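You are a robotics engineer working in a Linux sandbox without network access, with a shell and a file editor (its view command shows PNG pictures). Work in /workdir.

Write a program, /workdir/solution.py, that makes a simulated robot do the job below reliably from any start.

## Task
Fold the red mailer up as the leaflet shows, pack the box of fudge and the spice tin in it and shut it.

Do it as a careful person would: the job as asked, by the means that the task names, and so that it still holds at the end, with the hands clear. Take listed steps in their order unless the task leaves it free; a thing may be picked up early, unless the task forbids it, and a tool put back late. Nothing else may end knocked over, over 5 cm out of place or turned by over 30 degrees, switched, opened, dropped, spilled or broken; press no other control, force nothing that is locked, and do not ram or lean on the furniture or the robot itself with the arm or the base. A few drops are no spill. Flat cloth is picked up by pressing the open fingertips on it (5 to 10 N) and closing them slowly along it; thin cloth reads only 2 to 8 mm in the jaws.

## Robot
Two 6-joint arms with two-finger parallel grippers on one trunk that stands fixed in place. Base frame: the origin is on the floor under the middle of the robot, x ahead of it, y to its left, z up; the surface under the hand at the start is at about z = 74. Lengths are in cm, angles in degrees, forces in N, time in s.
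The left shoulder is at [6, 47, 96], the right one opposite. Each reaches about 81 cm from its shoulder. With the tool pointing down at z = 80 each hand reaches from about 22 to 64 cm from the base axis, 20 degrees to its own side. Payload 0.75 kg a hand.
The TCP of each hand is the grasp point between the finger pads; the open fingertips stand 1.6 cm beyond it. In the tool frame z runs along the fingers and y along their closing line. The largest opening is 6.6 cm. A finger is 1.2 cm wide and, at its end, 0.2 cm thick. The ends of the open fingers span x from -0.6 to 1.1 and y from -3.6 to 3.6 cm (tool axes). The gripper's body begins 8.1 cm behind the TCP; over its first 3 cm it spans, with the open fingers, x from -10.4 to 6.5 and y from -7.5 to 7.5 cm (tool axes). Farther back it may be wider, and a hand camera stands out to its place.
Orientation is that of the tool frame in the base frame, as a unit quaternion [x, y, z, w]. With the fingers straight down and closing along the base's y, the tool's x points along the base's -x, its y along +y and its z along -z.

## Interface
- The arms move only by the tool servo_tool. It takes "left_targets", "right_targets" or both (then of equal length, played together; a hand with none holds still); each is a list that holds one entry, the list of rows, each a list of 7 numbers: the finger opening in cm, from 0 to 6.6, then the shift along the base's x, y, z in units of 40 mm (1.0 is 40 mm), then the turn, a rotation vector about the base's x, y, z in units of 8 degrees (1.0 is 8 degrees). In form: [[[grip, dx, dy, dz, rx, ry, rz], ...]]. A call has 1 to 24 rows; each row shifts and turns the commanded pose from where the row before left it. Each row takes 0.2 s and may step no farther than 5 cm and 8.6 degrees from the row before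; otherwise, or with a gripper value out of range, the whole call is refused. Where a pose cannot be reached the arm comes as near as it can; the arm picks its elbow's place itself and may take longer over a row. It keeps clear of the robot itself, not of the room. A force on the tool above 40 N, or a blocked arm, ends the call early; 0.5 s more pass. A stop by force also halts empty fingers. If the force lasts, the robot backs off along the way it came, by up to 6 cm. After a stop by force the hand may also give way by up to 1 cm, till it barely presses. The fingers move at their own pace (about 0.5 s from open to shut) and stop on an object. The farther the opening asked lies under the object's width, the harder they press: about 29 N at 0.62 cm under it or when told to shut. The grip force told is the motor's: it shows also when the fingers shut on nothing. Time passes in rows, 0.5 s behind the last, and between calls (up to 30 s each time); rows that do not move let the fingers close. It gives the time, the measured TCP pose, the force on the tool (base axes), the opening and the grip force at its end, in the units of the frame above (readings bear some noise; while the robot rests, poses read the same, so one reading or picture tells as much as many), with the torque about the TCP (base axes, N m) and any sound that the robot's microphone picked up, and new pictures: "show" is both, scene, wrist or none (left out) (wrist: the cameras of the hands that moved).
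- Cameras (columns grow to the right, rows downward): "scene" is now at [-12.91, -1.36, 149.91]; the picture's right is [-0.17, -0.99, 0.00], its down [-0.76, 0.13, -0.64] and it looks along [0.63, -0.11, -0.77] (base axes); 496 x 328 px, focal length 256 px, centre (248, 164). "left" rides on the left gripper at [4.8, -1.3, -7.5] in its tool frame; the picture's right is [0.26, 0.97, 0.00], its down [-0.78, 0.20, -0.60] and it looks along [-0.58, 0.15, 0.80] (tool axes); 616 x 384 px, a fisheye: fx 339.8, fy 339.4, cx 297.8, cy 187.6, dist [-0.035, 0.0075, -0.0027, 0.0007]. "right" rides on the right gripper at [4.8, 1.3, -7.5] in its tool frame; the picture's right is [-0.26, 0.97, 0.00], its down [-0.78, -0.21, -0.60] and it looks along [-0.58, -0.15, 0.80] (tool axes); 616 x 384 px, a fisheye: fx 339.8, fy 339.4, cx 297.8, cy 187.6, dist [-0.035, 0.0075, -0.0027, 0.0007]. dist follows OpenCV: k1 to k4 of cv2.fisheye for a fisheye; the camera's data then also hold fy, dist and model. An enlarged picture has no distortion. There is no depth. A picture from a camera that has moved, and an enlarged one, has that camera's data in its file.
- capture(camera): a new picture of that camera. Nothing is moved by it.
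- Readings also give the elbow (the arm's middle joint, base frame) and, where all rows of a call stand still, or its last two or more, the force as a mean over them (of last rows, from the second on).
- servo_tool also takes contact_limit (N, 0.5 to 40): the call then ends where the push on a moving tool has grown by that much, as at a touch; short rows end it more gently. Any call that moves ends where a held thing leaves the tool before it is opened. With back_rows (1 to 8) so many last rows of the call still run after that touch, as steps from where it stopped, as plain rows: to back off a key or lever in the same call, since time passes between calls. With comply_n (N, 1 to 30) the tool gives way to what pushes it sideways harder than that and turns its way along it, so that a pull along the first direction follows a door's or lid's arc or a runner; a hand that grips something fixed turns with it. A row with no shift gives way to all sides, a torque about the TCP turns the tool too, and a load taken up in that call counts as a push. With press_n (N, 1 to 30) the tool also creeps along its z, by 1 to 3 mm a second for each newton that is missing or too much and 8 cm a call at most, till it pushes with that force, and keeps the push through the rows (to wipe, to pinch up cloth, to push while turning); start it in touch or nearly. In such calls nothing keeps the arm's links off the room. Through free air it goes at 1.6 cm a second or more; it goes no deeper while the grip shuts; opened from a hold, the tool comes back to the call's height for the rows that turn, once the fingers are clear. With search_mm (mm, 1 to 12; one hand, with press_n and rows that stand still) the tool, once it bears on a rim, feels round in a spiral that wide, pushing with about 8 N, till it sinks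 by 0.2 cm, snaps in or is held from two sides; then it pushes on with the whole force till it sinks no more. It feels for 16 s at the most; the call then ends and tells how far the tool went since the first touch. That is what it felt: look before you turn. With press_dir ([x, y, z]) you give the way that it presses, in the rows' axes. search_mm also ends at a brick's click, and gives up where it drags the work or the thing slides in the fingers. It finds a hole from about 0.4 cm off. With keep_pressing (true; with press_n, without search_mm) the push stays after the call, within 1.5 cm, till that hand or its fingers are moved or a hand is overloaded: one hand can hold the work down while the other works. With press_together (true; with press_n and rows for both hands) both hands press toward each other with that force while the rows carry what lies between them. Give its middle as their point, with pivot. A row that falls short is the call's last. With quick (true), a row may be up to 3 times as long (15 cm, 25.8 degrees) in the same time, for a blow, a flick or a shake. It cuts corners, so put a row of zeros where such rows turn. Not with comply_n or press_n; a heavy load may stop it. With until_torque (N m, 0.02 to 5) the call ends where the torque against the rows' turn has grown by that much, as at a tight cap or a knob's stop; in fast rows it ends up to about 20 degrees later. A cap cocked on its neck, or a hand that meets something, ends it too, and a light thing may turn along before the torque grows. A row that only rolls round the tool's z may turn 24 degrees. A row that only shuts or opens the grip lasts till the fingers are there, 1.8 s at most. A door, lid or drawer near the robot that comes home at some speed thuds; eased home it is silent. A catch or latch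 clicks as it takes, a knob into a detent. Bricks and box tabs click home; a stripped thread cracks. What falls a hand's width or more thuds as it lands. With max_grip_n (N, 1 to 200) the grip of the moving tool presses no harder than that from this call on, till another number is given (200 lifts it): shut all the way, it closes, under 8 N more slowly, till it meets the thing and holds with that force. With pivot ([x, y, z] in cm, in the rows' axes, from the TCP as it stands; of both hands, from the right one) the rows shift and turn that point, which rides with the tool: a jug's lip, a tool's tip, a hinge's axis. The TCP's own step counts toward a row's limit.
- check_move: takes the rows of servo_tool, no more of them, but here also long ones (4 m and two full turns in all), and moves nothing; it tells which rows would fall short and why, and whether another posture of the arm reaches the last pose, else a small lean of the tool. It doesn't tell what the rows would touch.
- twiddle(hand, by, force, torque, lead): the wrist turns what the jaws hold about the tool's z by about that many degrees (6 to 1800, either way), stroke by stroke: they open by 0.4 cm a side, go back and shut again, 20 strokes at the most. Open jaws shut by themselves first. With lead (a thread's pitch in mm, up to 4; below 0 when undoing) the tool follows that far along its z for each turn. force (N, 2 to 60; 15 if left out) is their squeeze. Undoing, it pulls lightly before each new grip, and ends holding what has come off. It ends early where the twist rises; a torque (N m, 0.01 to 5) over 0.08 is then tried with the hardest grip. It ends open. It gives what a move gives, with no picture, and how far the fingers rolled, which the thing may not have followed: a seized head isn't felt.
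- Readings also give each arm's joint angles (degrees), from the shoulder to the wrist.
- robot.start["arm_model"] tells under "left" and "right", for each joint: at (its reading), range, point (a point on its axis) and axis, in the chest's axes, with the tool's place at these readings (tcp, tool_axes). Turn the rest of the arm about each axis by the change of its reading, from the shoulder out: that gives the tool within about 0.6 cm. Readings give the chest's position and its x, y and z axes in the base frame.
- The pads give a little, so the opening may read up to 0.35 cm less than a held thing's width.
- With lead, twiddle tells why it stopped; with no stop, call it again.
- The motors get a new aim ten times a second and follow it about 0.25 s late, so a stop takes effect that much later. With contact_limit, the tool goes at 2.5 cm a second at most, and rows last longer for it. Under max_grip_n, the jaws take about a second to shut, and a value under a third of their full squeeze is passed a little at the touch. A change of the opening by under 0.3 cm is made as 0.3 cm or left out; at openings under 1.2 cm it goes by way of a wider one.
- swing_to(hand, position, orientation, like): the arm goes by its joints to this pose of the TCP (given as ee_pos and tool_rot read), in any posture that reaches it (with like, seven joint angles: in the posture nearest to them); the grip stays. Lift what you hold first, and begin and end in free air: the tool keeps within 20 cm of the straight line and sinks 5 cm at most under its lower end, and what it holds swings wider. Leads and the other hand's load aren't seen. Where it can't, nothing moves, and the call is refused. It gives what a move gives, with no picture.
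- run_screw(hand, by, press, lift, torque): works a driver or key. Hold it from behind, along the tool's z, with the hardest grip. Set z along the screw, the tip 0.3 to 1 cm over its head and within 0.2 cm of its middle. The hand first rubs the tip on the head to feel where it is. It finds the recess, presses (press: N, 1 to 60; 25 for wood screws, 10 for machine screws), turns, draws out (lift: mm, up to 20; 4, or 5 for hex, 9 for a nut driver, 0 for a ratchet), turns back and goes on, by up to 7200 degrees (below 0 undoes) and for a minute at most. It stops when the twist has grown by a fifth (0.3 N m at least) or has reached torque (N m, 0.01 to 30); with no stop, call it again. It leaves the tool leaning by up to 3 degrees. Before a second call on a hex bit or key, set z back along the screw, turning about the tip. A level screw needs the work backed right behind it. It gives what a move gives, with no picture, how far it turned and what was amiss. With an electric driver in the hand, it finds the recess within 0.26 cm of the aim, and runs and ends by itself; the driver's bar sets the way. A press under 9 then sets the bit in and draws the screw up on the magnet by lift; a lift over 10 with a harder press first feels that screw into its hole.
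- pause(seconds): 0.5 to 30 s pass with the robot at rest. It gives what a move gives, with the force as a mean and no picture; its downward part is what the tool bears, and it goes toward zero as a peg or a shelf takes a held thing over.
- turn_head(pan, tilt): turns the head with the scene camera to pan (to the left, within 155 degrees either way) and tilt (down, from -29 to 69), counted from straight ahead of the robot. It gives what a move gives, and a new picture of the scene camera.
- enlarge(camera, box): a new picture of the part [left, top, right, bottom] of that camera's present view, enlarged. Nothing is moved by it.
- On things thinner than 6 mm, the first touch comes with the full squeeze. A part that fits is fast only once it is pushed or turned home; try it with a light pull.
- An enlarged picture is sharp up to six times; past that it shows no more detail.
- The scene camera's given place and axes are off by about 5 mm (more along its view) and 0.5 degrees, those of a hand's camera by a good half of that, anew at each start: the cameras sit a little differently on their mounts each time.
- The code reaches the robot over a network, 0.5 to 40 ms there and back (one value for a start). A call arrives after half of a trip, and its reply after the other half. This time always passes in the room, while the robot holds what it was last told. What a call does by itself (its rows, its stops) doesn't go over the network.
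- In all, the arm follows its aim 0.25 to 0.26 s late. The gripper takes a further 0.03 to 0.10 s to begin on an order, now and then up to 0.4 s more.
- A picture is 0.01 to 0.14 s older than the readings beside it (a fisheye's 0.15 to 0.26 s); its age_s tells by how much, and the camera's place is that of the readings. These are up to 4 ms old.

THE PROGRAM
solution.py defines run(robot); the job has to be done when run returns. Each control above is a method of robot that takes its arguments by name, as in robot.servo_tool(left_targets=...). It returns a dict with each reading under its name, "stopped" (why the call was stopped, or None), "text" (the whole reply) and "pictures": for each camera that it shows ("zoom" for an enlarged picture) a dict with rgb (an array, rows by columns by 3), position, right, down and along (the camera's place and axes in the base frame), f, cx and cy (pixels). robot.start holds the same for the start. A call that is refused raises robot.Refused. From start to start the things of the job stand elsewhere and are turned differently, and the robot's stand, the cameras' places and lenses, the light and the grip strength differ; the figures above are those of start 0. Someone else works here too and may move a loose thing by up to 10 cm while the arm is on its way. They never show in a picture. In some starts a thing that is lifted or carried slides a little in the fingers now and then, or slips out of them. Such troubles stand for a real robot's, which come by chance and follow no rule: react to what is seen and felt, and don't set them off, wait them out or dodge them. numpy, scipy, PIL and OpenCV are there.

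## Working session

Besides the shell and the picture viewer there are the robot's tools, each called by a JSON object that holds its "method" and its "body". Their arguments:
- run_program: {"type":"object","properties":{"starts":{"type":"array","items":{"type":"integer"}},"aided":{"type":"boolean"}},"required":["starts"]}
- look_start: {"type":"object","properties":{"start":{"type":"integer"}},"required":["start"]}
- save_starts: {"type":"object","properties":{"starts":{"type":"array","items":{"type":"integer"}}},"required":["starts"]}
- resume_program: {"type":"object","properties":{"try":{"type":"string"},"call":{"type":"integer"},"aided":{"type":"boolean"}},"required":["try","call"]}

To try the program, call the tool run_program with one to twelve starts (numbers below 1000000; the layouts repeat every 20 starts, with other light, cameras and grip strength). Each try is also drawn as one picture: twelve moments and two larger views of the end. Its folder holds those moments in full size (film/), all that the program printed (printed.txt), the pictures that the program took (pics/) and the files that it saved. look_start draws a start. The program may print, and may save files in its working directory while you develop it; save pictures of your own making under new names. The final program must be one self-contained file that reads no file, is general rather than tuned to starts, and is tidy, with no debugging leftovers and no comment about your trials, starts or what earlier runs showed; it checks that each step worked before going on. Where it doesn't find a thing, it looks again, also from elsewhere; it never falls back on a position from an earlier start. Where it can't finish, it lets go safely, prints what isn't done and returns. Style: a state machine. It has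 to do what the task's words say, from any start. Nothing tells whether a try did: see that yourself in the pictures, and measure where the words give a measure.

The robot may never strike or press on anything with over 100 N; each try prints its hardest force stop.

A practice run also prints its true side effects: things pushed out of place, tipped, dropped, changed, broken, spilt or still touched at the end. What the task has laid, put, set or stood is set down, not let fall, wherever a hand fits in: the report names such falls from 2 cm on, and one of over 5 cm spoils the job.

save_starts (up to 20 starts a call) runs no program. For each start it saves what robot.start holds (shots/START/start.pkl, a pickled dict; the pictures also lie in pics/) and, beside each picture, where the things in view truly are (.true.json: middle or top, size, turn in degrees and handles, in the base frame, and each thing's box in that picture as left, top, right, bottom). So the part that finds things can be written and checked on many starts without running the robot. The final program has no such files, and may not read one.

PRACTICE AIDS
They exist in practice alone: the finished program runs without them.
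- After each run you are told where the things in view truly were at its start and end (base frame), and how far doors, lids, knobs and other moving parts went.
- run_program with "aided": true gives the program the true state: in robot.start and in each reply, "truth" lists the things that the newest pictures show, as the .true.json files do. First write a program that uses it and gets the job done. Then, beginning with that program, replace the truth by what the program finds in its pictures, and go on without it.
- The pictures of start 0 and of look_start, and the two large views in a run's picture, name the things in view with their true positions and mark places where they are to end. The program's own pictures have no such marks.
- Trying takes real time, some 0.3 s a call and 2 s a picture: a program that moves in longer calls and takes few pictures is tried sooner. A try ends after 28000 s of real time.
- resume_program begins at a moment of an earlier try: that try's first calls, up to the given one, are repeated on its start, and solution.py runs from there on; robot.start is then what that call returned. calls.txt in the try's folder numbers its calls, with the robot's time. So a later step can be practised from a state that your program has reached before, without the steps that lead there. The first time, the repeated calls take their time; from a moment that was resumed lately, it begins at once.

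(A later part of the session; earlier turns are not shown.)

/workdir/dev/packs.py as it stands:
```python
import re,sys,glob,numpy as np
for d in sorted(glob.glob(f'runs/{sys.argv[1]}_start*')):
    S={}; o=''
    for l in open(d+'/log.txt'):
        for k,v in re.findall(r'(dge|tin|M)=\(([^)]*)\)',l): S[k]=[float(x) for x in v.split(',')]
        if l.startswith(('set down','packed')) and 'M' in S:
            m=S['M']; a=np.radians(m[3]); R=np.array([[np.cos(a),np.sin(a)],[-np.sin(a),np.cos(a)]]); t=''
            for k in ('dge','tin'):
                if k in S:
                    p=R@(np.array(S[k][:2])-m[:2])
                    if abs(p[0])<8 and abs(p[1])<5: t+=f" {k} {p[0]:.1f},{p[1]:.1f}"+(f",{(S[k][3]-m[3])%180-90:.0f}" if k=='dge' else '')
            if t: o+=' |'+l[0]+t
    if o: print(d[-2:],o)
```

```bash
cd /workdir; cat dev/l.sh; grep -n "#### MARK" runs/048_start25/log.txt | cut -c1-120; W=200 dev/l.sh 048_start25 shut_lid | head -50; head -8 runs/048_start25/log.txt | cut -c1-400
```

```text
#!/bin/bash
# l.sh RUNDIR [from-mark [to-mark]]: log without noise
f=/workdir/runs/$1/log.txt
if [ -n "$3" ]; then sed -n "/MARK $2/,/MARK $3/p" $f; elif [ -n "$2" ]; then sed -n "/MARK $2/,\$p" $f; else cat $f; fi | grep -v -e '^  File' -e '^ t=[0-9.]*$' -e '^    [a-zA-Z~^(]' -e '^     *[~^]' -e '^      risen' -e '   touch' -e 'height corr' -e 'held thing left' -e '^   .servo_tool' | sed -e 's/ e([-0-9. ]*)//g' -e 's/ mis=0.0[0-9]//' -e 's/\.0, /, /g' | cut -c1-${W:-220}
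7:#### MARK clear_table t 24.7 call 14 wall 46 cpu 4 (29.8 9.7 -54.7)
36:#### MARK front_wall t 145.0 call 86 wall 252 cpu 7 (29.7 9.4 -55.0)
85:#### MARK front_ears t 299.8 call 176 wall 700 cpu 9 (34.0 6.4 -41.7)
99:#### MARK back_ears t 357.2 call 212 wall 846 cpu 10 (33.4 6.0 -89.6)
157:#### MARK left_side t 481.9 call 308 wall 1172 cpu 11 (33.5 6.0 -89.2)
211:#### MARK right_side t 666.3 call 418 wall 1756 cpu 14 (36.0 6.2 -79.4)
250:#### MARK pack_goods t 798.8 call 492 wall 2129 cpu 15 (36.0 5.9 -79.3)
279:#### MARK shut_lid t 932.6 call 564 wall 2395 cpu 19 (36.3 -0.3 -84.4)
308:#### MARK shut_lid t 1292.3 call 716 wall 2922 cpu 26 (35.4 -0.8 -90.3)
337:#### MARK shut_lid t 1651.5 call 868 wall 3323 cpu 34 (35.3 -0.6 -90.1)
366:#### MARK shut_lid t 2012.8 call 1022 wall 3791 cpu 42 (35.4 -0.7 -90.5)
#### MARK shut_lid t 932.6 call 564 wall 2395 cpu 19 (36.3 -0.3 -84.4)
carried t=948.2 | l (34.95 8.42 3.93) F(3 -4 -0) g0.84 | r (30.79 -21.85 20.04) F(2 1 -2) g6.12 || dge=(36.2, 3.4, 75.2, -179, 0) || tin=(36.5, -3.9, 75.2, -37, 0) || M=(36, -0.7, 74.1, -89, 0) | inne
   look  35.54 -0.58 -89.4 moved 0.04 -0.58 0.6 n=[254]  ERR -0.36 0.12 -0.4  || tin=(36.4, -3.9, 75.2, -37, 0) || M=(35.9, -0.7, 74.1, -89, 0)
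carried t=977.4 | l (34.95 8.22 3.94) F(2 -4 1) g0.84 | r (30.79 -21.83 20.29) F(1 1 -0) g6.12 || dge=(36.1, 3, 75.3, 180, 0) || tin=(36.2, -4, 75.3, -38, 0) || M=(35.8, -0.9, 74.2, -90, 0) | top L 82
   look  35.34 -0.65 -90.6 moved -0.16 -0.65 -0.6 n=[249]  ERR -0.36 0.05 0.4  || dge=(36.1, 3.1, 75.2, 180, 0) || tin=(36.1, -3.9, 75.2, -39, 0) || M=(35.7, -0.7, 74.1, -91, 0)
carried t=1007.0 | l (35.01 8.44 3.85) F(2 -5 0) g0.84 || dge=(36.3, 3.3, 75.3, -179, 0) || tin=(36.4, -3.9, 75.3, -38, 0) || M=(36, -0.7, 74.2, -90, 0) | inner L 97.7
   look  35.58 -0.59 -89.8 moved 0.08 -0.59 0.2 n=[255]  ERR -0.42 0.11 0.2  || dge=(36.3, 3.3, 75.2, -179, 0) || tin=(36.4, -3.9, 75.2, -38, 0) || M=(36, -0.7, 74.1, -90, 0)
carried t=1036.2 | l (34.91 8.31 3.89) F(2 -5 -0) g0.84 | r (30.80 -21.84 20.45) F(-1 0 0) g6.12 || dge=(36.2, 3.2, 75.2, -179, 0) || tin=(36.3, -4.1, 75.2, -38, 0) || M=(35.9, -0.8, 74.1, -90, 0)
   look  35.47 -0.70 -90.0 moved -0.03 -0.70 -0.0 n=[257]  ERR -0.43 0.10 -0.0 
carried t=1065.4 || dge=(36.1, 3.2, 75.2, -179, 0) || M=(35.8, -0.8, 74.2, -90, 0) | top L 82.9
   look  35.40 -0.72 -90.0 moved -0.10 -0.72 0.0 n=[258]  ERR -0.40 0.08 0.0  || tin=(36.2, -4.1, 75.2, -38, 0) || M=(35.8, -0.8, 74.1, -90, 0)
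carried t=1095.5 || dge=(36.1, 3.3, 75.2, -179, 0) || tin=(36.2, -3.9, 75.2, -39, 0)
   look  35.38 -0.66 -90.0 moved -0.12 -0.66 -0.0 n=[251]  ERR -0.42 0.04 -0.0  || M=(35.8, -0.7, 74.1, -90, 0)
carried t=1124.8 || dge=(36, 3.4, 75.2, -180, 0) || tin=(36.1, -3.9, 75.2, -40, 0) || M=(35.7, -0.8, 74.1, -91, 0)
   look  35.26 -0.65 -90.6 moved -0.24 -0.65 -0.6 n=[254]  ERR -0.44 0.05 0.4  || M=(35.7, -0.7, 74.1, -91, 0)
carried t=1154.2 || dge=(36, 3.3, 75.2, -179, 0) || tin=(36.1, -3.9, 75.2, -39, 0) || M=(35.7, -0.8, 74.1, -90, 0) | inner L 97.1
   look  35.30 -0.65 -90.3 moved -0.20 -0.65 -0.3 n=[260]  ERR -0.40 0.05 -0.3  || dge=(36, 3.4, 75.2, -179, 0) || M=(35.7, -0.7, 74.1, -90, 0)
carried t=1183.4 || M=(35.7, -0.8, 74.1, -90, 0)
   look  35.34 -0.67 -90.5 moved -0.16 -0.67 -0.5 n=[259]  ERR -0.36 0.13 -0.5 
carried t=1213.1 | l (35.06 8.26 3.92) F(2 -6 1) g0.84 || dge=(36.2, 3.4, 75.3, -179, 0) || tin=(36.3, -3.9, 75.3, -40, 0) || M=(35.9, -0.8, 74.2, -90, 0)
   look  35.54 -0.73 -90.4 moved 0.04 -0.73 -0.4 n=[257]  ERR -0.36 0.07 -0.4  || dge=(36.2, 3.4, 75.2, -179, 0) || tin=(36.4, -3.9, 75.2, -40, 0) || M=(35.9, -0.8, 74.1, -90, 0)
carried t=1242.4 || dge=(36.2, 3.5, 75.2, -178, 0) || tin=(36.4, -3.8, 75.2, -39, 0)
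   look  35.54 -0.69 -89.9 moved 0.04 -0.69 0.1 n=[254]  ERR -0.36 0.11 0.1  || dge=(36.2, 3.5, 75.2, -179, 0)
carried t=1271.7 | l (34.97 8.20 3.99) F(1 -4 -1) g0.84 || dge=(36.1, 3.4, 75.3, -179, 0) || tin=(36.2, -4, 75.3, -39, 0) || M=(35.8, -0.9, 74.2, -90, 0)
   look  35.42 -0.80 -90.3 moved -0.08 -0.80 -0.3 n=[258]  ERR -0.38 0.10 -0.3  || dge=(36.1, 3.4, 75.2, -179, 0) || tin=(36.2, -3.9, 75.2, -39, 0) || M=(35.8, -0.9, 74.1, -90, 0)
Trouble at 'fold the wings and the flap in and shut the lid': could not bring the mailer into reach.
   at shut_lid > bring
trouble t=1286.4 | l (30.93 31.76 19.77) F(3 -3 0) g2.96
   look  35.43 -0.79 -90.3 moved 0.01 0.00 -0.0 n=[258]  ERR -0.37 0.11 -0.3 
#### MARK shut_lid t 1292.3 call 716 wall 2922 cpu 26 (35.4 -0.8 -90.3)
carried t=1307.9 | l (34.83 8.33 3.97) F(3 -4 1) g0.84 | r (31.18 -21.47 19.87) F(-0 -0 -0) g6.61 || dge=(36, 3.5, 75.2, -178, 0) || M=(35.7, -0.8, 74.1, -90, 0) | top L 83.6
   look  35.32 -0.68 -90.0 moved -0.18 -0.68 0.0 n=[256]  ERR -0.38 0.12 0.0  || tin=(36.2, -3.8, 75.2, -39, 0)
carried t=1337.2 | l (34.84 8.35 3.77) F(3 -5 0) g0.84 || M=(35.8, -0.8, 74.1, -90, 0)
   look  35.39 -0.65 -89.9 moved -0.11 -0.65 0.1 n=[260]  ERR -0.41 0.05 0.1  || M=(35.8, -0.7, 74.1, -90, 0)
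carried t=1366.7 | r (31.19 -21.45 19.72) F(-1 -0 -0) g6.61 || dge=(36.1, 3.5, 75.2, -178, 0) || tin=(36.4, -3.9, 75.2, -38, 0) || M=(35.9, -0.7, 74.1, -89, 0)
   look  35.52 -0.60 -89.6 moved 0.02 -0.60 0.4 n=[257]  ERR -0.38 0.10 0.4  || M=(35.9, -0.7, 74.1, -90, 0)
carried t=1396.1 || dge=(36, 3.5, 75.3, -179, 0) || tin=(36.1, -4, 75.3, -39, 0) || M=(35.7, -0.7, 74.2, -91, 0)
   look  35.28 -0.63 -90.8 moved -0.22 -0.63 -0.8 n=[257]  ERR -0.42 0.07 0.2  || dge=(36, 3.5, 75.2, -179, 0) || tin=(36.1, -4, 75.2, -39, 0) || M=(35.7, -0.7, 74.1, -91, 0)
carried t=1426.3 | l (35.02 8.32 3.95) F(2 -5 0) g0.84 || dge=(36.1, 3.5, 75.2, -179, 0) || tin=(36.3, -4, 75.2, -38, 0) || M=(35.8, -0.8, 74.1, -90, 0) | inner L 96.4
   look  35.46 -0.69 -90.2 moved -0.04 -0.69 -0.2 n=[258]  ERR -0.44 0.11 -0.2  || dge=(36.1, 3.6, 75.2, -179, 0) || M=(35.9, -0.8, 74.1, -90, 0)
carried t=1455.7 | l (34.93 8.34 3.82) F(2 -4 0) g0.84 || dge=(36.1, 3.7, 75.2, -179, 0) || tin=(36.3, -3.9, 75.2, -37, 0) || M=(35.9, -0.7, 74.1, -90, 0)
   look  35.48 -0.64 -90.3 moved -0.02 -0.64 -0.3 n=[255]  ERR -0.42 0.06 -0.3 
carried t=1485.9 | l (35.02 8.30 4.00) F(2 -5 2) g0.84 || dge=(36.1, 3.8, 75.3, -179, 0) || tin=(36.3, -3.9, 75.3, -38, 0) || M=(35.9, -0.8, 74.2, -90, 0)
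   look  35.47 -0.72 -90.1 moved -0.03 -0.72 -0.1 n=[258]  ERR -0.43 0.08 -0.1  || dge=(36.1, 3.8, 75.2, -179, 0) || tin=(36.3, -3.9, 75.2, -38, 0) || M=(35.9, -0.8, 74.1, -90, 0)
carried t=1515.0 | l (34.88 8.32 3.83) F(2 -4 -0) g0.84 || dge=(35.9, 3.9, 75.2, -179, 0) || tin=(36.1, -3.8, 75.2, -38, 0) || M=(35.7, -0.8, 74.1, -90, 0)
   look  35.29 -0.67 -90.4 moved -0.21 -0.67 -0.4 n=[260]  ERR -0.41 0.13 -0.4 
carried t=1544.3 || dge=(35.8, 3.8, 75.2, -179, 0) || tin=(36, -3.9, 75.2, -38, 0) || M=(35.6, -0.9, 74.1, -90, 0)
   look  35.19 -0.75 -90.2 moved -0.31 -0.75 -0.2 n=[251]  ERR -0.41 0.05 -0.2  || M=(35.6, -0.8, 74.1, -90, 0)
carried t=1573.6 | l (34.82 8.19 3.95) F(2 -6 0) g0.84 || dge=(35.9, 3.7, 75.2, -179, 0) || tin=(36.1, -3.9, 75.2, -38, 0) || M=(35.7, -0.9, 74.2, -90, 0) | top L 84.2
   look  35.27 -0.82 -90.4 moved -0.23 -0.82 -0.4 n=[257]  ERR -0.43 0.08 -0.4  || M=(35.7, -0.9, 74.1, -90, 0)
   calibration {'left': np.int64(5), 'right': np.int64(5), 'scene': np.int64(1)}
   search scene box of fudge ('(42.1 -18.5 74.9)', '(159.9)')
   search scene spice tin ('(54.0 -5.0 75.0)', '(0.0)')
surveyed (29.79 9.73 -54.70) (42.1 -18.5 159.9) (54.0 -5.0 0.0) || dge=(42.2, -18.6, 74.9, -20.0, 0) || tin=(54.0, -5.1, 74.9, -6.0, 0) || M=(30.0, 9.6, 74.1, -55.0, 0)
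   places {'front wall': '(33 6 -45)2.0', 'left front ear': '(34 6 -95)1.6', 'right front ear': '(34 6 -85)1.6', 'back ears': '(34 6 -90)2.0', 'left side': '(36 6 -85)2.0', 'right side': '(36 6 -85)2.0', 'pack left': '(36 6 -85)2.0', 'pack right': '(36 0 -85)2.0', 'lid': '(36 0 -90)2.0'}
   zero (-0.2 0.3 -0.4 -0.1 1.6 1.6)(0.1 -0.1 0.0) (-0.1 -0.0 0.2 -0.5 1.2 1.3)(0.1 0.2 -0.1)
#### MARK clear_table t 24.7 call 14 wall 46 cpu 4 (29.8 9.7 -54.7)
   shift spice tin right 20.0 (54.0 -5.0 75.0) to (54.0 -15.0 75.0) (3.7) for right
```

```bash
cd /workdir; W=230 dev/l.sh 048_start70 shut_lid | head -90
```

```text
#### MARK shut_lid t 1029.0 call 631 wall 2584 cpu 21 (36.8 10.8 -84.2)
lid held t=1042.2 | l (41.55 16.19 12.84) F(3 -0 0) g0.19 || dge=(36.6, 14.6, 75.3, -176, 0) || tin=(37.4, 7.6, 75.3, 117, 0) || M=(36.8, 10.7, 74.2, -84, 0)
   look  36.80 10.48 -84.7 moved -0.03 -0.32 -0.5 n=[209]  ERR 0.00 -0.22 -0.7 
wing pinched t=1058.1 | l (41.28 16.30 12.86) F(-0 3 0) g0.22 | r (43.18 5.31 12.45) F(6 -1 -0) g0.00 || dge=(36.4, 14.9, 75.3, -180, 0) || tin=(36.7, 8, 75.3, 113, 0) || M=(36.3, 11.1, 74.2, -88, 0) | wing R 26.4
Trouble at 'fold the wings and the flap in and shut the lid': the right hand missed the wing.
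   at shut_lid > fold_wing > check_pinch
trouble t=1058.1
   look  35.53 11.14 -92.5 moved -1.28 0.66 -7.8 n=[213]  ERR 0.13 -0.16 -0.5  || dge=(35.8, 15.1, 75.2, 176, 0) || tin=(35.6, 8.1, 75.2, 109, 0) || M=(35.4, 11.3, 74.1, -92, 0) | back 90.6 | lid 1.4 | top R 80.4 | wing R 25.2
#### MARK shut_lid t 1077.9 call 651 wall 2694 cpu 22 (35.5 11.1 -92.5)
lid held t=1091.5 | l (40.79 15.84 12.72) F(4 -2 0) g0.19 | r (30.97 -21.86 20.05) F(0 1 -0) g1.61 || dge=(35.8, 14.8, 75.3, 175, 0) || tin=(35.5, 7.8, 75.3, 108, 0) || M=(35.4, 11, 74.2, -93, 0) | lid -0.4
   look  35.50 10.79 -93.4 moved -0.03 -0.35 -0.9 n=[198]  ERR 0.10 -0.21 -0.4 
wing pinched t=1107.7 | l (40.73 16.07 12.90) F(1 1 0) g0.19 | r (40.20 5.57 12.83) F(3 2 -1) g0.55 || dge=(35.8, 15, 75.4, 175, 1) || tin=(35.7, 7.9, 75.4, 109, 1) || M=(35.3, 11.3, 74.3, -94, 1) | lid -1.3 | wing R 172.0
lid left t=1111.0 | l (41.61 26.21 12.73) F(-1 0 1) g4.01 | r (40.16 5.48 12.74) F(2 1 -1) g0.55 || dge=(35.8, 15, 75.3, 174, 1) || tin=(35.6, 7.9, 75.3, 108, 1) || M=(35.2, 11.3, 74.2, -95, 1)
   look  35.31 11.10 -95.5 moved -0.18 0.30 -2.1 n=[235]  ERR 0.11 -0.20 -0.5 
wing pinched t=1119.6 | l (41.24 15.71 12.79) F(6 2 -2) g0.00 | r (39.67 5.54 12.68) F(-2 -3 0) g0.62 || dge=(34.2, 14.6, 75.3, 180, 0) || tin=(34.8, 7.6, 75.3, 113, 0) || M=(34.2, 10.9, 74.2, -89, 0) | lid -0.4 | wing L 9.7
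Trouble at 'fold the wings and the flap in and shut the lid': the left hand missed the wing.
   at shut_lid > fold_wing > check_pinch
trouble t=1119.6
   look  35.33 10.98 -91.9 moved 0.01 -0.11 3.6 n=[214]  ERR 0.03 -0.32 -0.9 wing R 168/103.6 || dge=(35.4, 14.9, 75.2, 178, 0) || tin=(35.5, 8, 75.2, 110, 0) || M=(35.3, 11.3, 74.1, -91, 0) | back 89.8 | wing L 8.3 | wing R 103.6
#### MARK shut_lid t 1139.6 call 677 wall 2835 cpu 24 (35.3 11.0 -91.9)
lid held t=1153.3 | l (40.76 15.85 12.76) F(2 -0 0) g0.19 | r (30.77 -22.00 19.91) F(1 2 -1) g2.16 || dge=(35.4, 14.7, 75.3, 178, 0) || tin=(35.6, 7.8, 75.3, 109, 0) || M=(35.3, 11.1, 74.2, -92, 0) | lid 0.2
   look  35.40 10.84 -92.6 moved 0.08 -0.15 -0.7 n=[221]  ERR 0.10 -0.26 -0.6 
wing pinched t=1169.0 | l (40.59 15.78 12.87) F(1 -1 0) g0.19 | r (40.36 5.82 12.95) F(3 2 -1) g0.62 || dge=(35.4, 14.7, 75.3, 177, 1) || tin=(35.6, 7.7, 75.3, 109, 1) || M=(35.3, 11, 74.2, -92, 1) | wing R 172.0
lid left t=1172.3 | l (41.15 26.16 12.83) F(0 -0 -3) g4.01 | r (40.25 5.75 12.88) F(1 2 -0) g0.60 || dge=(35.4, 14.7, 75.3, 176, 0) || tin=(35.3, 7.7, 75.3, 108, 0) || M=(35.2, 11, 74.2, -93, 0)
   look  35.23 10.82 -93.5 moved -0.17 -0.02 -0.9 n=[205]  ERR 0.03 -0.18 -0.5 
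wing pinched t=1181.0 | l (40.56 15.27 12.91) F(4 -1 0) g0.72 || dge=(35.6, 14.7, 75.3, 175, 0) || tin=(35.4, 7.8, 75.3, 107, 0) || M=(35.3, 11.1, 74.2, -94, 0) | lid -0.5 | wing L 172.0
lid left t=1184.5 | l (40.93 25.02 12.81) F(-2 0 1) g4.97 || M=(35.3, 11.1, 74.2, -95, 0) | wing L 91.8
   look  35.38 10.89 -95.2 moved 0.15 0.07 -1.8 n=[231]  ERR 0.08 -0.21 -0.2 
flap t=1202.2 | l (39.30 9.85 16.25) F(1 -0 6) g3.36 | r (40.42 5.51 12.94) F(0 -1 0) g0.60 || dge=(35.9, 14.6, 75.3, 174, 1) || tin=(35.5, 7.7, 75.4, 106, 1) || M=(35.6, 10.9, 74.2, -95, 1) | flap 111.8 | lid 0.6
lid left t=1205.8 | l (39.18 9.85 16.09) F(-0 -1 5) g3.38 | r (38.67 -4.15 12.87) F(2 2 -3) g4.99 || dge=(36, 14.7, 75.2, 174, 0) || tin=(35.6, 7.7, 75.2, 105, 0) || M=(35.8, 11, 74.1, -95, 0) | flap 111.1 | lid 2.2 | wing R 103.5
   look  35.90 10.86 -95.6 moved 0.51 -0.03 -0.4 n=[244]  ERR 0.10 -0.14 -0.6 
wall top held t=1215.1 | l (39.16 9.94 15.88) F(-2 2 4) g3.38 | r (33.62 2.91 6.69) F(-4 -8 16) g0.55 || dge=(36.2, 14.8, 75.2, 173, 0) || tin=(35.8, 7.9, 75.2, 105, 0) || M=(36, 11.2, 74.1, -95, 0) | back ear R 91.1 | flap 113.1 
   lead (-0.13 0.52 -0.47)
lowering t=1223.3 | l (34.07 10.50 10.89) F(1 -6 1) g3.91 | r (33.70 3.04 6.67) F(-3 -5 16) g0.48 || dge=(36.4, 14.9, 75.2, 173, 0) || tin=(36, 8, 75.2, 104, 0) || M=(36.2, 11.3, 74.1, -96, 0) | back 90.8 | flap 114.4 | inner R 95
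   lead (0.21 0.18 0.04)
lowering t=1229.1 | l (33.93 10.70 9.39) F(-5 4 3) g4.46 || dge=(36.5, 14.9, 75.2, 173, 0) | lid 58.6 | top R 84.4
   lead (-0.23 0.30 -0.27)
lowering t=1234.4 | l (34.26 10.49 8.06) F(4 -4 1) g5.40 || dge=(36.5, 15, 75.2, 173, 0) | back 89.7 | inner R 93.6 | lid 66.7 | top R 85.8
shutting t=1235.9 | l (33.07 10.57 8.56) F(2 1 3) g6.60 | back 91.0 | flap 105.1
shutting t=1237.5 | l (32.37 10.63 8.08) F(3 2 9) g6.60 || tin=(36, 8.1, 75.2, 104, 0) | flap 98.9 | inner R 92.9 | lid 79.1 | top R 86.7 | wing R 107.1
#### MARK press_home t 1252.5 call 731 wall 3087 cpu 26 (35.9 10.9 -95.6)
   look  36.37 11.26 -96.6 moved 0.48 0.41 -1.0 n=[168]  ERR 0.17 -0.24 -0.6  || dge=(36.5, 15.1, 75.2, 173, 0) || tin=(36, 8.2, 75.2, 104, 0) || M=(36.2, 11.5, 74.1, -96, 0) | flap 101.7 | front ear R 89.5 | lid 74.6 | outer R 89
pressed t=1278.2 | l (33.02 11.22 8.06) F(-0 2 15) g0.00 | r (30.79 -22.01 19.93) F(2 1 -0) g0.55 || dge=(36.5, 14.9, 75.2, 173, 0) || tin=(36.1, 8, 75.2, 105, 0) || M=(36.3, 11.2, 74.1, -96, 0) | back 88.7 | flap 94.6 | lid 83.8
   look  36.39 11.10 -96.4 moved 0.02 -0.17 0.2 n=[208]  ERR 0.09 -0.20 -0.4  || tin=(36.1, 8, 75.2, 104, 0) || M=(36.3, 11.3, 74.1, -96, 0) | back 90.1 | flap 96.5 | lid 82.0
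lid seen 80 0.85 t=1282.8 | l (30.95 31.89 20.19) F(2 -2 1) g0.00
Trouble at 'press the lid home': the lid did not stay down.
   at press_home
trouble t=1282.8
   look  36.41 11.11 -96.4 moved 0.02 0.01 -0.0 n=[218]  ERR 0.11 -0.19 -0.4 lid 69/82.0
#### MARK press_home t 1289.2 call 750 wall 3144 cpu 27 (36.4 11.1 -96.4)
   look  36.41 11.11 -96.4 moved 0.00 -0.00 0.0 n=[219]  ERR 0.11 -0.19 -0.4 
pressed t=1315.2 | l (33.22 11.48 8.02) F(-1 1 12) g0.00 | r (30.99 -21.36 19.66) F(-2 -1 -1) g2.16 | back 88.6 | flap 94.6 | lid 83.8
   look  36.32 11.16 -96.5 moved -0.09 0.05 -0.1 n=[192]  ERR 0.12 -0.14 -0.5  || dge=(36.4, 15, 75.2, 173, 0) || tin=(36, 8.1, 75.2, 104, 0) || M=(36.2, 11.3, 74.1, -96, 0) | back 89.7 | flap 96.0 | lid 82.4
lid seen 82 0.86 t=1319.0 | l (31.34 31.47 19.59) F(3 -2 -0) g0.00
Trouble at 'press the lid home': the lid did not stay down.
   at press_home
trouble t=1319.0
   look  36.34 11.16 -96.5 moved 0.01 0.01 -0.0 n=[198]  ERR 0.14 -0.14 -0.5 lid 80/82.4
#### MARK press_home t 1325.3 call 769 wall 3196 cpu 28 (36.3 11.2 -96.5)
   look  36.34 11.16 -96.5 moved -0.00 0.00 -0.0 n=[199]  ERR 0.14 -0.14 -0.5 
pressed t=1351.3 | l (32.98 11.58 8.06) F(-2 4 15) g0.00 | r (30.76 -22.07 19.94) F(1 1 -0) g3.74 || dge=(36.5, 14.9, 75.2, 173, 0) || tin=(36, 8, 75.2, 104, 0) | back 88.1 | flap 94.0 | lid 84.4
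   look  36.36 11.09 -96.5 moved 0.02 -0.07 0.1 n=[192]  ERR 0.16 -0.21 -0.5  | back 89.7 | flap 96.0 | lid 82.4
lid seen 82 0.86 t=1356.0 | l (31.02 31.47 19.90) F(2 -2 -0) g0.00
Trouble at 'press the lid home': the lid did not stay down.
   at press_home
trouble t=1356.0
   look  36.37 11.11 -96.5 moved 0.01 0.02 -0.0 n=[214]  ERR 0.17 -0.19 -0.5 lid 69/82.4
#### MARK press_home t 1362.3 call 788 wall 3249 cpu 29 (36.4 11.1 -96.5)
   look  36.37 11.11 -96.5 moved -0.00 0.00 -0.0 n=[216]  ERR 0.17 -0.19 -0.5 
pressed t=1388.4 | l (33.30 11.35 8.01) F(-1 5 15) g0.00 | r (31.02 -21.46 19.76) F(-1 -0 -0) g5.35 || dge=(36.5, 14.8, 75.2, 173, 0) || tin=(36.1, 7.9, 75.2, 105, 0) || M=(36.3, 11.2, 74.1, -96, 0) | back 87.6 | flap 93.4 | lid 8
   look  36.40 11.02 -96.4 moved 0.03 -0.09 0.1 n=[188]  ERR 0.10 -0.18 -0.4  | back 89.4 | flap 95.7 | lid 82.7
lid seen 82 0.85 t=1393.0 | l (30.97 31.50 19.79) F(2 -2 -1) g0.00
Trouble at 'press the lid home': the lid did not stay down.
   at press_home
trouble t=1393.0
   look  36.40 11.02 -96.4 moved 0.01 -0.00 0.0 n=[202]  ERR 0.10 -0.18 -0.4 lid 71/82.7
Not done: press the lid home, and all that follows.
END t 1398.0 calls 806 wall 3297
```

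```bash
cd /workdir; python3 dev/packs.py 048; W=600 dev/l.sh 048_start70 shut_lid | grep -e ^shutting -e ^pressed -e "^wall top" -e ^lowering | cut -c1-600 | head -8; ls runs/048_start70 runs/048_start70/film | head -40; tail -30 runs/048_start70/printed.txt | cut -c1-300 | tail -5
```

```text
25  |s dge -2.8,0.3,1 |p dge -3.2,0.3,0 |s dge -3.5,0.3,1 tin 3.1,0.4 |p dge -4.0,0.3,-1 tin 3.2,0.4
28  |s dge -3.9,0.2,2 |p dge -3.5,0.1,3 |s dge -3.6,0.2,3 tin 2.8,0.6 |p dge -4.0,0.2,2 tin 3.0,0.6
44  |s dge -2.9,0.3,0 |p dge -3.3,0.2,0 |s dge -3.4,0.1,0 |s dge -3.5,0.2,0 tin 3.0,0.2 |p dge -3.7,0.2,0 tin 3.2,0.2
70  |s dge -3.0,0.4,0 |p dge -3.1,0.3,0 |s dge -3.3,0.3,0 tin 3.4,0.5 |p dge -3.8,0.3,-2 tin 3.3,0.4
73  |s dge -3.3,0.3,1 |p dge -3.4,0.3,1 |s dge -3.4,0.3,1 |s dge -3.4,0.3,0 tin 3.0,0.2 |p dge -3.7,0.1,1 tin 3.1,0.3
76  |s dge -3.4,0.2,2 |p dge -3.6,0.1,1 |s dge -3.6,0.2,1 tin 3.1,0.5 |p dge -4.0,0.1,-1 tin 3.0,0.4
79  |s dge -3.1,0.2,0 |p dge -3.4,0.2,-1 |s dge -3.4,0.2,0 tin 3.5,0.7 |p dge -3.8,0.3,-2 tin 3.3,0.5
98  |s dge -3.2,0.4,1 |p dge -3.4,0.3,0 |s dge -3.4,0.3,0 tin 3.2,0.3 |p dge -3.8,0.3,-1 tin 3.3,0.3
wall top held t=1215.1 | l (39.16 9.94 15.88) F(-2 2 4) g3.38 | r (33.62 2.91 6.69) F(-4 -8 16) g0.55 || dge=(36.2, 14.8, 75.2, 173, 0) || tin=(35.8, 7.9, 75.2, 105, 0) || M=(36, 11.2, 74.1, -95, 0) | back ear R 91.1 | flap 113.1 | front ear R 90.9 | inner R 97.3 | lid 3.3 | outer R 90.5 | top R 82.0
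lowering t=1223.3 | l (34.07 10.50 10.89) F(1 -6 1) g3.91 | r (33.70 3.04 6.67) F(-3 -5 16) g0.48 || dge=(36.4, 14.9, 75.2, 173, 0) || tin=(36, 8, 75.2, 104, 0) || M=(36.2, 11.3, 74.1, -96, 0) | back 90.8 | flap 114.4 | inner R 95.5 | lid 48.5 | top R 83.8
lowering t=1229.1 | l (33.93 10.70 9.39) F(-5 4 3) g4.46 || dge=(36.5, 14.9, 75.2, 173, 0) | lid 58.6 | top R 84.4
lowering t=1234.4 | l (34.26 10.49 8.06) F(4 -4 1) g5.40 || dge=(36.5, 15, 75.2, 173, 0) | back 89.7 | inner R 93.6 | lid 66.7 | top R 85.8
shutting t=1235.9 | l (33.07 10.57 8.56) F(2 1 3) g6.60 | back 91.0 | flap 105.1
shutting t=1237.5 | l (32.37 10.63 8.08) F(3 2 9) g6.60 || tin=(36, 8.1, 75.2, 104, 0) | flap 98.9 | inner R 92.9 | lid 79.1 | top R 86.7 | wing R 107.1
pressed t=1278.2 | l (33.02 11.22 8.06) F(-0 2 15) g0.00 | r (30.79 -22.01 19.93) F(2 1 -0) g0.55 || dge=(36.5, 14.9, 75.2, 173, 0) || tin=(36.1, 8, 75.2, 105, 0) || M=(36.3, 11.2, 74.1, -96, 0) | back 88.7 | flap 94.6 | lid 83.8
pressed t=1315.2 | l (33.22 11.48 8.02) F(-1 1 12) g0.00 | r (30.99 -21.36 19.66) F(-2 -1 -1) g2.16 | back 88.6 | flap 94.6 | lid 83.8
runs/048_start70:
calls.txt
film
film.png
hang.txt
log.txt
pics
printed.txt
solution.py

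runs/048_start70/film:
00_0s.png
01_39s.png
02_105s.png
03_162s.png
04_237s.png
05_378s.png
06_552s.png
07_658s.png
08_792s.png
09_927s.png
10_1201s.png
11_1398s.png
```

```bash
cd /workdir; W=330 dev/l.sh 048_start44 shut_lid | head -42
```

```text
#### MARK shut_lid t 1200.8 call 722 wall 2874 cpu 24 (35.0 1.9 -79.1)
carried t=1217.1 | l (33.96 10.54 3.76) F(2 -2 0) g0.84 | r (30.96 -21.92 20.14) F(1 1 -2) g6.05 || dge=(34.8, 4.9, 75.3, 0, 0) || tin=(35, -1.9, 75.3, -131, 0) || M=(34.7, 1.4, 74.2, -89, 0) | inner L 99.2 | top L 81.2
   look  34.72 1.50 -88.8 moved 0.22 -0.50 1.2 n=[253]  ERR 0.02 0.20 0.2  || dge=(34.8, 4.9, 75.2, 0, 0) || tin=(35, -1.9, 75.2, -131, 0) || M=(34.7, 1.3, 74.1, -89, 0) | inner L 98.1
lid held t=1243.8 | l (39.90 6.52 12.75) F(3 -2 0) g0.19 | r (30.92 -21.93 20.35) F(1 1 -1) g6.05 || dge=(34.6, 5, 75.3, 0, 0) || tin=(34.8, -1.9, 75.3, -131, 0) || M=(34.5, 1.4, 74.2, -89, 0) | back 90.0
   look  34.59 1.51 -88.6 moved -0.14 0.02 0.2 n=[218]  ERR 0.09 0.11 0.4 
wing pinched t=1260.5 | l (39.88 6.73 12.83) F(2 2 1) g0.19 | r (39.87 -3.34 12.74) F(1 -0 -1) g0.54 || dge=(34.6, 5.2, 75.3, -1, 0) || tin=(34.7, -1.6, 75.3, -131, 0) || M=(34.4, 1.6, 74.2, -89, 0) | wing R 172.0
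lid left t=1263.9 | l (39.40 17.29 12.96) F(3 -2 -3) g3.97 || dge=(34.7, 5.2, 75.3, -1, 1) || tin=(34.7, -1.6, 75.3, -132, 1) || M=(34.5, 1.7, 74.2, -90, 1) | lid -0.7
   look  34.54 1.82 -89.7 moved -0.05 0.31 -1.1 n=[228]  ERR 0.04 0.12 0.3 
wing pinched t=1272.7 | l (39.81 6.81 12.70) F(3 -1 0) g0.65 || dge=(34.8, 5.3, 75.3, -2, 1) || tin=(34.8, -1.5, 75.4, -133, 1) || M=(34.5, 1.7, 74.3, -91, 1) | wing L 172.0
lid left t=1276.2 | l (39.23 16.52 12.72) F(2 -3 -2) g4.97 | r (39.87 -3.27 12.85) F(0 0 0) g0.54 || dge=(34.8, 5.4, 75.4, -2, 1) || tin=(34.8, -1.4, 75.4, -133, 1) || M=(34.6, 1.7, 74.3, -91, 1) | wing L 91.6
   look  34.63 1.95 -90.0 moved 0.09 0.14 -0.3 n=[208]  ERR 0.03 0.25 1.0 
flap t=1294.5 | l (38.70 1.12 17.13) F(-1 3 12) g3.48 | r (39.98 -3.44 12.80) F(1 -2 -8) g0.51 || dge=(35, 5.2, 75.3, -3, 1) || tin=(34.7, -1.5, 75.4, -134, 1) || M=(34.7, 1.5, 74.3, -91, 1) | flap 92.5 | lid 1.0
lid left t=1298.0 | l (38.73 1.09 17.01) F(-2 1 14) g3.46 | r (39.52 -12.71 12.62) F(3 0 -3) g5.00 || dge=(35, 5.2, 75.3, -3, 0) || tin=(34.7, -1.5, 75.3, -134, 0) || M=(34.8, 1.6, 74.2, -91, 0) | wing R 103.5
   look  34.80 1.76 -90.5 moved 0.17 -0.19 -0.5 n=[232]  ERR 0.00 0.16 0.5 
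wall top held t=1307.7 | r (33.80 -6.78 7.13) F(1 -7 16) g0.62 || dge=(35, 5.2, 75.2, -3, 0) || tin=(34.7, -1.5, 75.2, -134, 0) || M=(34.8, 1.6, 74.1, -91, 0) | back ear R 91.0 | outer R 90.4
   lead (0.52 0.65 -0.31)
lowering t=1315.4 | l (33.04 1.19 10.90) F(-2 -5 2) g4.05 || dge=(36.4, 5.2, 75.2, -8, 0) || tin=(35.4, -1.5, 75.2, -140, 0) || M=(35.7, 1.6, 74.1, -96, 0) | flap 89.5 | lid 55.2
   lead (0.23 0.18 0.01)
lowering t=1320.6 | l (32.94 1.38 9.45) F(-4 6 2) g4.40 | flap 91.0 | lid 64.3
   lead (0.47 0.18 0.14)
lowering t=1325.3 | l (32.98 1.27 7.91) F(-4 1 -1) g5.56 | flap 84.0 | lid 73.5
shutting t=1327.0 | l (31.60 1.19 8.65) F(-1 3 2) g6.59 | back 90.7 | flap 54.3 | lid 70.9
shutting t=1328.7 | l (30.44 1.23 7.67) F(-3 4 2) g6.59 || M=(35.7, 1.7, 74.1, -96, 0) | lid 84.8
#### MARK press_home t 1343.2 call 786 wall 3152 cpu 27 (34.8 1.8 -90.5)
   look  35.85 1.87 -95.9 moved 1.05 0.11 -5.4 n=[170]  ERR 0.15 0.17 0.1  | back ear R 89.9 | flap 52.9 | lid 63.5 | outer R 89.7
pressed t=1368.8 | l (32.42 1.82 7.02) F(-0 1 12) g0.00 | r (31.03 -21.87 19.83) F(1 1 -0) g0.62 || dge=(35.8, 5.1, 75.2, -10, 0) || tin=(34.7, -1.5, 75.2, -142, 0) || M=(35.2, 1.6, 74.1, -98, 0) | flap 36.5 | front 91.2 | lid 87.1
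   look  35.22 1.88 -98.8 moved -0.63 0.01 -2.9 n=[210]  ERR 0.12 0.18 0.2  || dge=(35.8, 5.2, 75.2, -11, 0) || tin=(34.7, -1.4, 75.2, -142, 0) || M=(35.1, 1.7, 74.1, -99, 0) | flap 43.5 | lid 54.2
lid seen 56 0.58 t=1373.4 | l (31.12 31.50 19.97) F(2 -2 -1) g0.00
Trouble at 'press the lid home': the lid did not stay down.
   at press_home
trouble t=1373.4
   look  35.22 1.92 -98.8 moved 0.00 0.04 -0.0 n=[234]  ERR 0.12 0.22 0.2 lid 55/54.2
#### MARK press_home t 1379.9 call 805 wall 3213 cpu 28 (35.2 1.9 -98.8)
   look  35.23 1.92 -98.8 moved 0.00 0.00 -0.0 n=[234]  ERR 0.13 0.22 0.2 
pressed t=1406.6 | l (31.85 2.25 6.99) F(-1 -0 12) g0.00 | r (31.26 -21.26 19.70) F(1 -1 0) g2.21 || dge=(37.1, 4.3, 75.2, -8, 0) || tin=(36.3, -2.5, 75.2, -139, 0) || M=(36.7, 0.6, 74.1, -96, 0) | flap 38.1 | lid 87.0
   look  36.91 1.02 -96.8 moved 1.69 -0.90 2.0 n=[223]  ERR 0.11 0.22 0.2  || dge=(37.3, 4.5, 75.2, -9, 0) || tin=(36.4, -2.3, 75.2, -140, 0) || M=(36.8, 0.8, 74.1, -97, 0) | flap 44.9 | lid 54.2
lid seen 54 0.57 t=1412.0 | l (30.97 31.67 19.93) F(3 -2 -1) g0.00
Trouble at 'press the lid home': the lid did not stay down.
   at press_home
trouble t=1412.0
   look  36.97 1.07 -96.8 moved 0.05 0.05 0.0 n=[239]  ERR 0.17 0.27 0.2 lid 52/54.2
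#### MARK press_home t 1418.4 call 824 wall 3275 cpu 29 (37.0 1.1 -96.8)
```

```bash
cd /workdir; W=330 dev/l.sh 048_start60 left_side | head -64
```

```text
#### MARK left_side t 531.1 call 337 wall 1297 cpu 12 (34.0 6.5 -94.8)
ears pinched t=548.7 | l (41.85 14.28 3.00) F(4 -4 0) g0.19 | r (40.39 -2.57 3.16) F(5 7 1) g0.19 | back ear L 90.0 | back ear R 90.2
back wall t=552.3 | l (39.77 14.37 3.74) F(2 -4 -1) g0.19 | r (38.12 -2.33 3.55) F(2 6 -2) g0.19 || M=(33.5, 6.8, 74.2, -94, 0) | back 36.7 | back ear L 89.3
   look  33.79 6.51 -94.2 moved -0.20 0.06 0.5 n=[228]  ERR 0.29 -0.29 -0.2 back 37/36.7
carried t=554.5 | l (40.27 14.74 3.85) F(-1 3 2) g0.19 | r (41.12 -2.04 3.72) F(-4 -3 0) g0.19 || M=(35.3, 6.4, 74.3, -85, 1) | back ear L 90.2
   look  35.56 6.14 -85.4 moved 0.06 0.14 -0.4 n=[194]  ERR 0.16 -0.26 -0.4 back 38/35.6 || M=(35.4, 6.4, 74.3, -85, 1) | back 35.6
ears pinched t=565.3 | l (40.87 14.98 4.31) F(6 -4 0) g0.19 | r (41.40 -2.00 3.77) F(-2 -1 2) g0.19 || M=(35.5, 6.4, 74.3, -85, 1)
astride t=583.0 | l (40.93 15.09 4.56) F(2 -1 -4) g0.19 | r (37.75 -1.62 0.44) F(-3 -5 21) g2.89 || M=(35.5, 6.5, 74.4, -84, 2) | back 36.2 | back ear L 88.4 | outer R 1.9
back wall t=587.3 | l (37.48 14.90 3.29) F(4 -1 0) g0.19 | r (37.75 -1.40 0.41) F(-2 -1 20) g3.00 || M=(35.3, 6.6, 74.1, -83, 0) | back 87.1 | outer R -0.0
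   look  35.52 6.26 -83.4 moved -0.04 0.12 2.0 n=[202]  ERR 0.22 -0.34 -0.4 back 87/87.1
back wall t=588.5 | l (37.34 14.87 3.19) F(2 1 4) g0.19 | back 89.4
   look  35.52 6.27 -83.3 moved -0.00 0.00 0.1 n=[202]  ERR 0.22 -0.33 -0.3 back 89/89.4
clamped t=599.2 | l (37.21 14.81 3.14) F(-0 2 8) g0.19 | r (38.44 -2.03 0.39) F(-4 -5 20) g0.19 || M=(35.2, 6.5, 74.1, -83, 0) | back 90.4 | back ear R 91.8
   look l 35.44 6.44 -82.2 moved -0.08 0.18 1.0 n=[225, 40] (0.06 0.03 -0.35) ERR 0.24 -0.26 -0.2  || M=(35.2, 6.7, 74.2, -82, 0)
lifted t=620.9 | l (32.24 23.66 4.85) F(-0 -0 -2) g4.60 | r (38.61 -1.81 0.39) F(-2 -5 20) g0.19 || M=(35.1, 6.7, 74.2, -80, 0) | inner L 2.4 | top L -1.6
   look l 35.37 6.37 -81.0 moved -0.07 -0.07 1.2 n=[227, 39] (-0.05 0.05 0.19) ERR 0.27 -0.33 -1.0 inner L 1/2.4
lifted t=638.7 | l (31.71 24.23 4.97) F(-3 9 2) g4.71 || M=(35.1, 6.6, 74.1, -79, 0) | inner L 29.2 | top L 12.7
   look l 35.34 6.28 -80.0 moved -0.03 -0.09 1.0 n=[235, 32] (-0.09 -0.06 -0.12) ERR 0.24 -0.32 -1.0 inner L 10/9.1 || M=(35.1, 6.6, 74.2, -79, 0) | inner L 9.1 | top L -0.6
lifted t=652.8 | l (31.48 23.86 4.44) F(-0 5 -1) g4.64 | r (38.76 -1.74 0.41) F(-2 -4 20) g0.19 || M=(35.1, 6.7, 74.1, -79, 0) | inner L 31.9 | top L 14.0
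upright t=659.9 | l (34.21 9.87 11.88) F(-2 3 1) g4.60 || M=(35.2, 6.7, 74.1, -80, 0) | front 81.2 | front ear L 87.8 | inner L 41.2 | top L 12.2
raised t=666.6 | l (33.81 11.70 9.43) F(-2 4 1) g5.89 || M=(35.2, 6.7, 74.2, -80, 0) | back ear L 89.5 | front ear L 89.5 | inner L 23.4 | outer L 89.9 | top L 2.9
top folded t=676.7 | l (34.18 10.34 6.92) F(2 -1 5) g5.85 || M=(35.2, 6.7, 74.1, -80, 0) | back ear L 94.4 | front 83.4 | inner L 46.5 | outer L 88.3 | top L 90.0
side raised t=680.4 | l (33.10 16.90 16.03) F(0 1 -2) g5.89 || M=(35.3, 6.7, 74.2, -80, 0) | inner L 25.0 | top L 50.2
down t=693.4 | l (33.87 13.10 1.30) F(-1 3 4) g3.99 || M=(35.3, 6.8, 74.1, -80, 0) | back ear L 93.4 | inner L 59.7 | outer L 89.3 | top L 91.5
rolled t=703.1 | l (33.61 14.26 1.18) F(-0 -2 1) g1.41 || M=(35.4, 6.8, 74.3, -81, 1) | back ear L 89.5 | front 84.2 | inner L 103.0 | outer R 1.3 | top L 71.3
squeezed t=707.8 | l (33.83 14.20 2.74) F(-0 6 1) g1.29 || M=(35.4, 6.8, 74.7, -81, 3) | back ear L 90.2 | back ear R 92.6 | inner L 104.7 | outer R 3.3 | top L 70.2
dragged t=709.9 | l (33.81 14.32 1.55) F(-2 6 13) g1.33 | r (38.88 -1.68 0.40) F(-2 -2 24) g0.19 || M=(35.4, 6.8, 74.1, -80, 0) | back ear L 89.6 | inner L 105.5 | outer L 90.1 | outer R 0.8
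squeezed t=714.8 | l (34.05 14.25 3.24) F(1 2 -0) g1.29 || M=(35.4, 6.8, 74.5, -81, 2) | back ear L 90.5 | inner L 103.2 | outer R 2.0
dragged t=717.4 | l (34.16 14.35 2.15) F(-2 6 19) g1.37 || M=(35.4, 6.8, 74.1, -81, 0) | back 89.8 | outer R 0.8
squeezed t=722.2 | l (34.35 14.19 3.91) F(-1 4 -0) g1.41 || M=(35.4, 6.7, 74.7, -81, 3) | back ear L 89.4 | inner L 96.7 | outer L 89.3 | outer R 3.4 | top L 74.8
dragged t=725.2 | l (34.42 14.34 2.60) F(-7 10 28) g1.41 || M=(35.4, 6.8, 74.1, -81, 0) | inner L 101.1 | outer L 90.4 | outer R 0.8 | top L 71.4
squeezed t=730.6 | l (34.66 14.21 3.84) F(-1 4 -2) g1.48 || M=(35.5, 6.8, 74.5, -81, 2) | back ear L 90.2 | inner L 95.9 | outer R 2.5 | top L 74.2
dragged t=733.5 | l (34.68 14.36 1.78) F(1 2 13) g1.60 || M=(35.5, 6.8, 74.1, -81, 0) | back ear L 89.4 | inner L 98.0 | outer L 89.3 | outer R 0.8
squeezed t=739.0 | l (34.85 14.25 4.29) F(-2 2 -1) g1.44 || M=(35.5, 6.8, 74.6, -81, 3) | back ear L 90.2 | inner L 93.7 | outer R 3.2 | top L 76.5
dragged t=742.7 | l (35.01 14.34 2.38) F(-2 7 22) g1.60 || M=(35.5, 6.8, 74.1, -81, 0) | inner L 96.5 | outer L 90.4 | outer R 0.8 | top L 73.9
squeezed t=748.1 | l (35.14 14.30 4.45) F(-1 1 0) g1.44 || M=(35.5, 6.7, 74.7, -81, 3) | back ear L 89.4 | inner L 93.4 | outer L 89.2 | outer R 3.3 | top L 76.9
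dragged t=751.4 | l (35.33 14.39 2.82) F(-8 14 30) g1.52 || M=(35.5, 6.8, 74.1, -81, 0) | inner L 97.0 | outer L 90.4 | outer R 0.8 | top L 73.6
squeezed t=756.7 | l (35.44 14.29 4.37) F(-1 2 0) g1.52 || M=(35.5, 6.7, 74.7, -81, 4) | back 88.9 | inner L 93.6 | outer L 89.2 | outer R 3.9 | top L 76.8
dragged t=760.1 | l (35.62 14.42 2.71) F(-9 14 31) g1.56 | r (38.99 -1.74 0.38) F(-1 -4 23) g0.19 || M=(35.5, 6.8, 74.1, -81, 0) | back ear R 91.9 | inner L 97.4 | outer L 90.4 | outer R 0.8 | top L 73.4
Trouble at 'fold the back wall and the left wall': the tabs of the left wall did not click.
   at left_side > seat_wall
trouble t=760.1
   look  35.37 5.84 -82.4 moved 0.03 -0.44 -2.4 n=[237]  ERR 0.27 -0.36 -0.4 front 95/?, back ear L 73/89.4, front ear L 73/87.1, outer L 50/50.8, top L 59/51.5, inner L 43/60.2 || M=(35.1, 6.2, 74.1, -82, 0) | front ear L 87.1 | inner L 60.2 | outer L 50.8 | outer R 0.0 | top L 51.5
#### MARK left_side t 782.8 call 478 wall 2057 cpu 15 (35.4 5.8 -82.4)
   look  35.34 5.81 -82.4 moved -0.04 -0.03 -0.0 n=[325]  ERR 0.24 -0.39 -0.4 back 46/?
ears pinched t=796.4 | l (39.51 15.03 4.28) F(4 -3 1) g0.19 | r (30.89 -21.89 20.00) F(1 1 -0) g1.79 || M=(35.1, 6.3, 74.3, -82, 2) | back 44.5 | back ear L 90.3 | back ear R 91.3
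astride t=815.4 | l (39.67 15.20 4.53) F(2 0 -3) g0.19 | r (38.02 -1.97 0.42) F(-4 -4 20) g2.96 || M=(35.4, 6.4, 74.3, -82, 1) | back 42.9 | back ear L 89.2 | outer R 0.9
back wall t=819.4 | l (38.51 15.85 4.19) F(13 8 8) g0.30 | r (37.85 -1.48 0.42) F(-2 1 20) g2.96 || M=(33.9, 6.5, 74.2, -74, 0) | back 30.7 | back ear L 93.7 | front ear L 90.7 | inner L 84.6 | outer L 51.6 | outer R -0.0 | top L 34.7
   look  34.21 6.23 -74.2 moved -1.13 0.42 8.2 n=[172]  ERR 0.31 -0.27 -0.2 back 88/30.7
clamped t=836.2 | l (37.46 15.05 4.16) F(1 6 5) g0.19 | r (38.58 -1.90 0.42) F(-4 -13 20) g0.34 || M=(31.8, 6, 74.2, -79, 0) | back 29.2 | back ear L 91.2 | back ear R 92.3 | front ear L 87.4 | inner L 67.7 | outer L 48.4 | top L 50.5
   poor fit [49, 6] (0.06)
   look l 31.48 6.13 -75.8 moved -2.72 -0.09 -1.6 n=[109, 9] (-0.33 0.17 0.15) ERR 0.18 -0.07 -0.8 inner L 52/62.4 || M=(31.3, 6.2, 74.2, -75, 0) | back 30.9 | back ear R 87.0 | front 85.1 | inner L 62.4
   poor fit [49, 5] (0.08)
   poor fit [49, 5] (0.08)
   look l 49.03 13.55 -167.0 moved 17.55 7.42 -91.2 n=[58, 14] (-0.00 -0.09 0.02) ERR 18.03 7.85 -95.0 inner L 55/56.6 || M=(31, 5.7, 74.4, -72, 1) | back ear L 95.1 | back ear R 87.7 | front ear L 163.3 | inner L 56.6 | outer L 94.7 | outer R 1.5 | top L 47.9
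Trouble at 'fold the back wall and the left wall': the mailer is not where it was.
   at left_side > raise_side > get_under > look
trouble t=847.9 | l (28.53 15.69 6.04) F(-11 20 7) g4.29 | r (38.64 -1.32 0.43) F(-1 -8 23) g0.27
   poor fit [69] (0.09)
   poor fit [69] (0.09)
   look  30.63 4.69 -71.7 moved -18.41 -8.86 95.3 n=[256]  ERR 0.23 -0.31 -0.7 front 96/?, back 36/?, back ear L 93/95.2, front ear L 73/94.2, outer L 52/53.6, top L 51/48.1, inner L 53/56.8 || M=(30.4, 5, 74.2, -71, 0) | back ear R 89.7 | front ear L 94.2 | lid -0.9 | outer L 53.6 | outer R -0.0
#### MARK left_side t 873.1 call 536 wall 2303 cpu 20 (30.6 4.7 -71.7)
   look  30.61 4.68 -71.7 moved -0.01 -0.00 0.0 n=[252]  ERR 0.21 -0.32 -0.7 back 36/?
Trouble at 'fold the back wall and the left wall': found no way to slide the blank.
```

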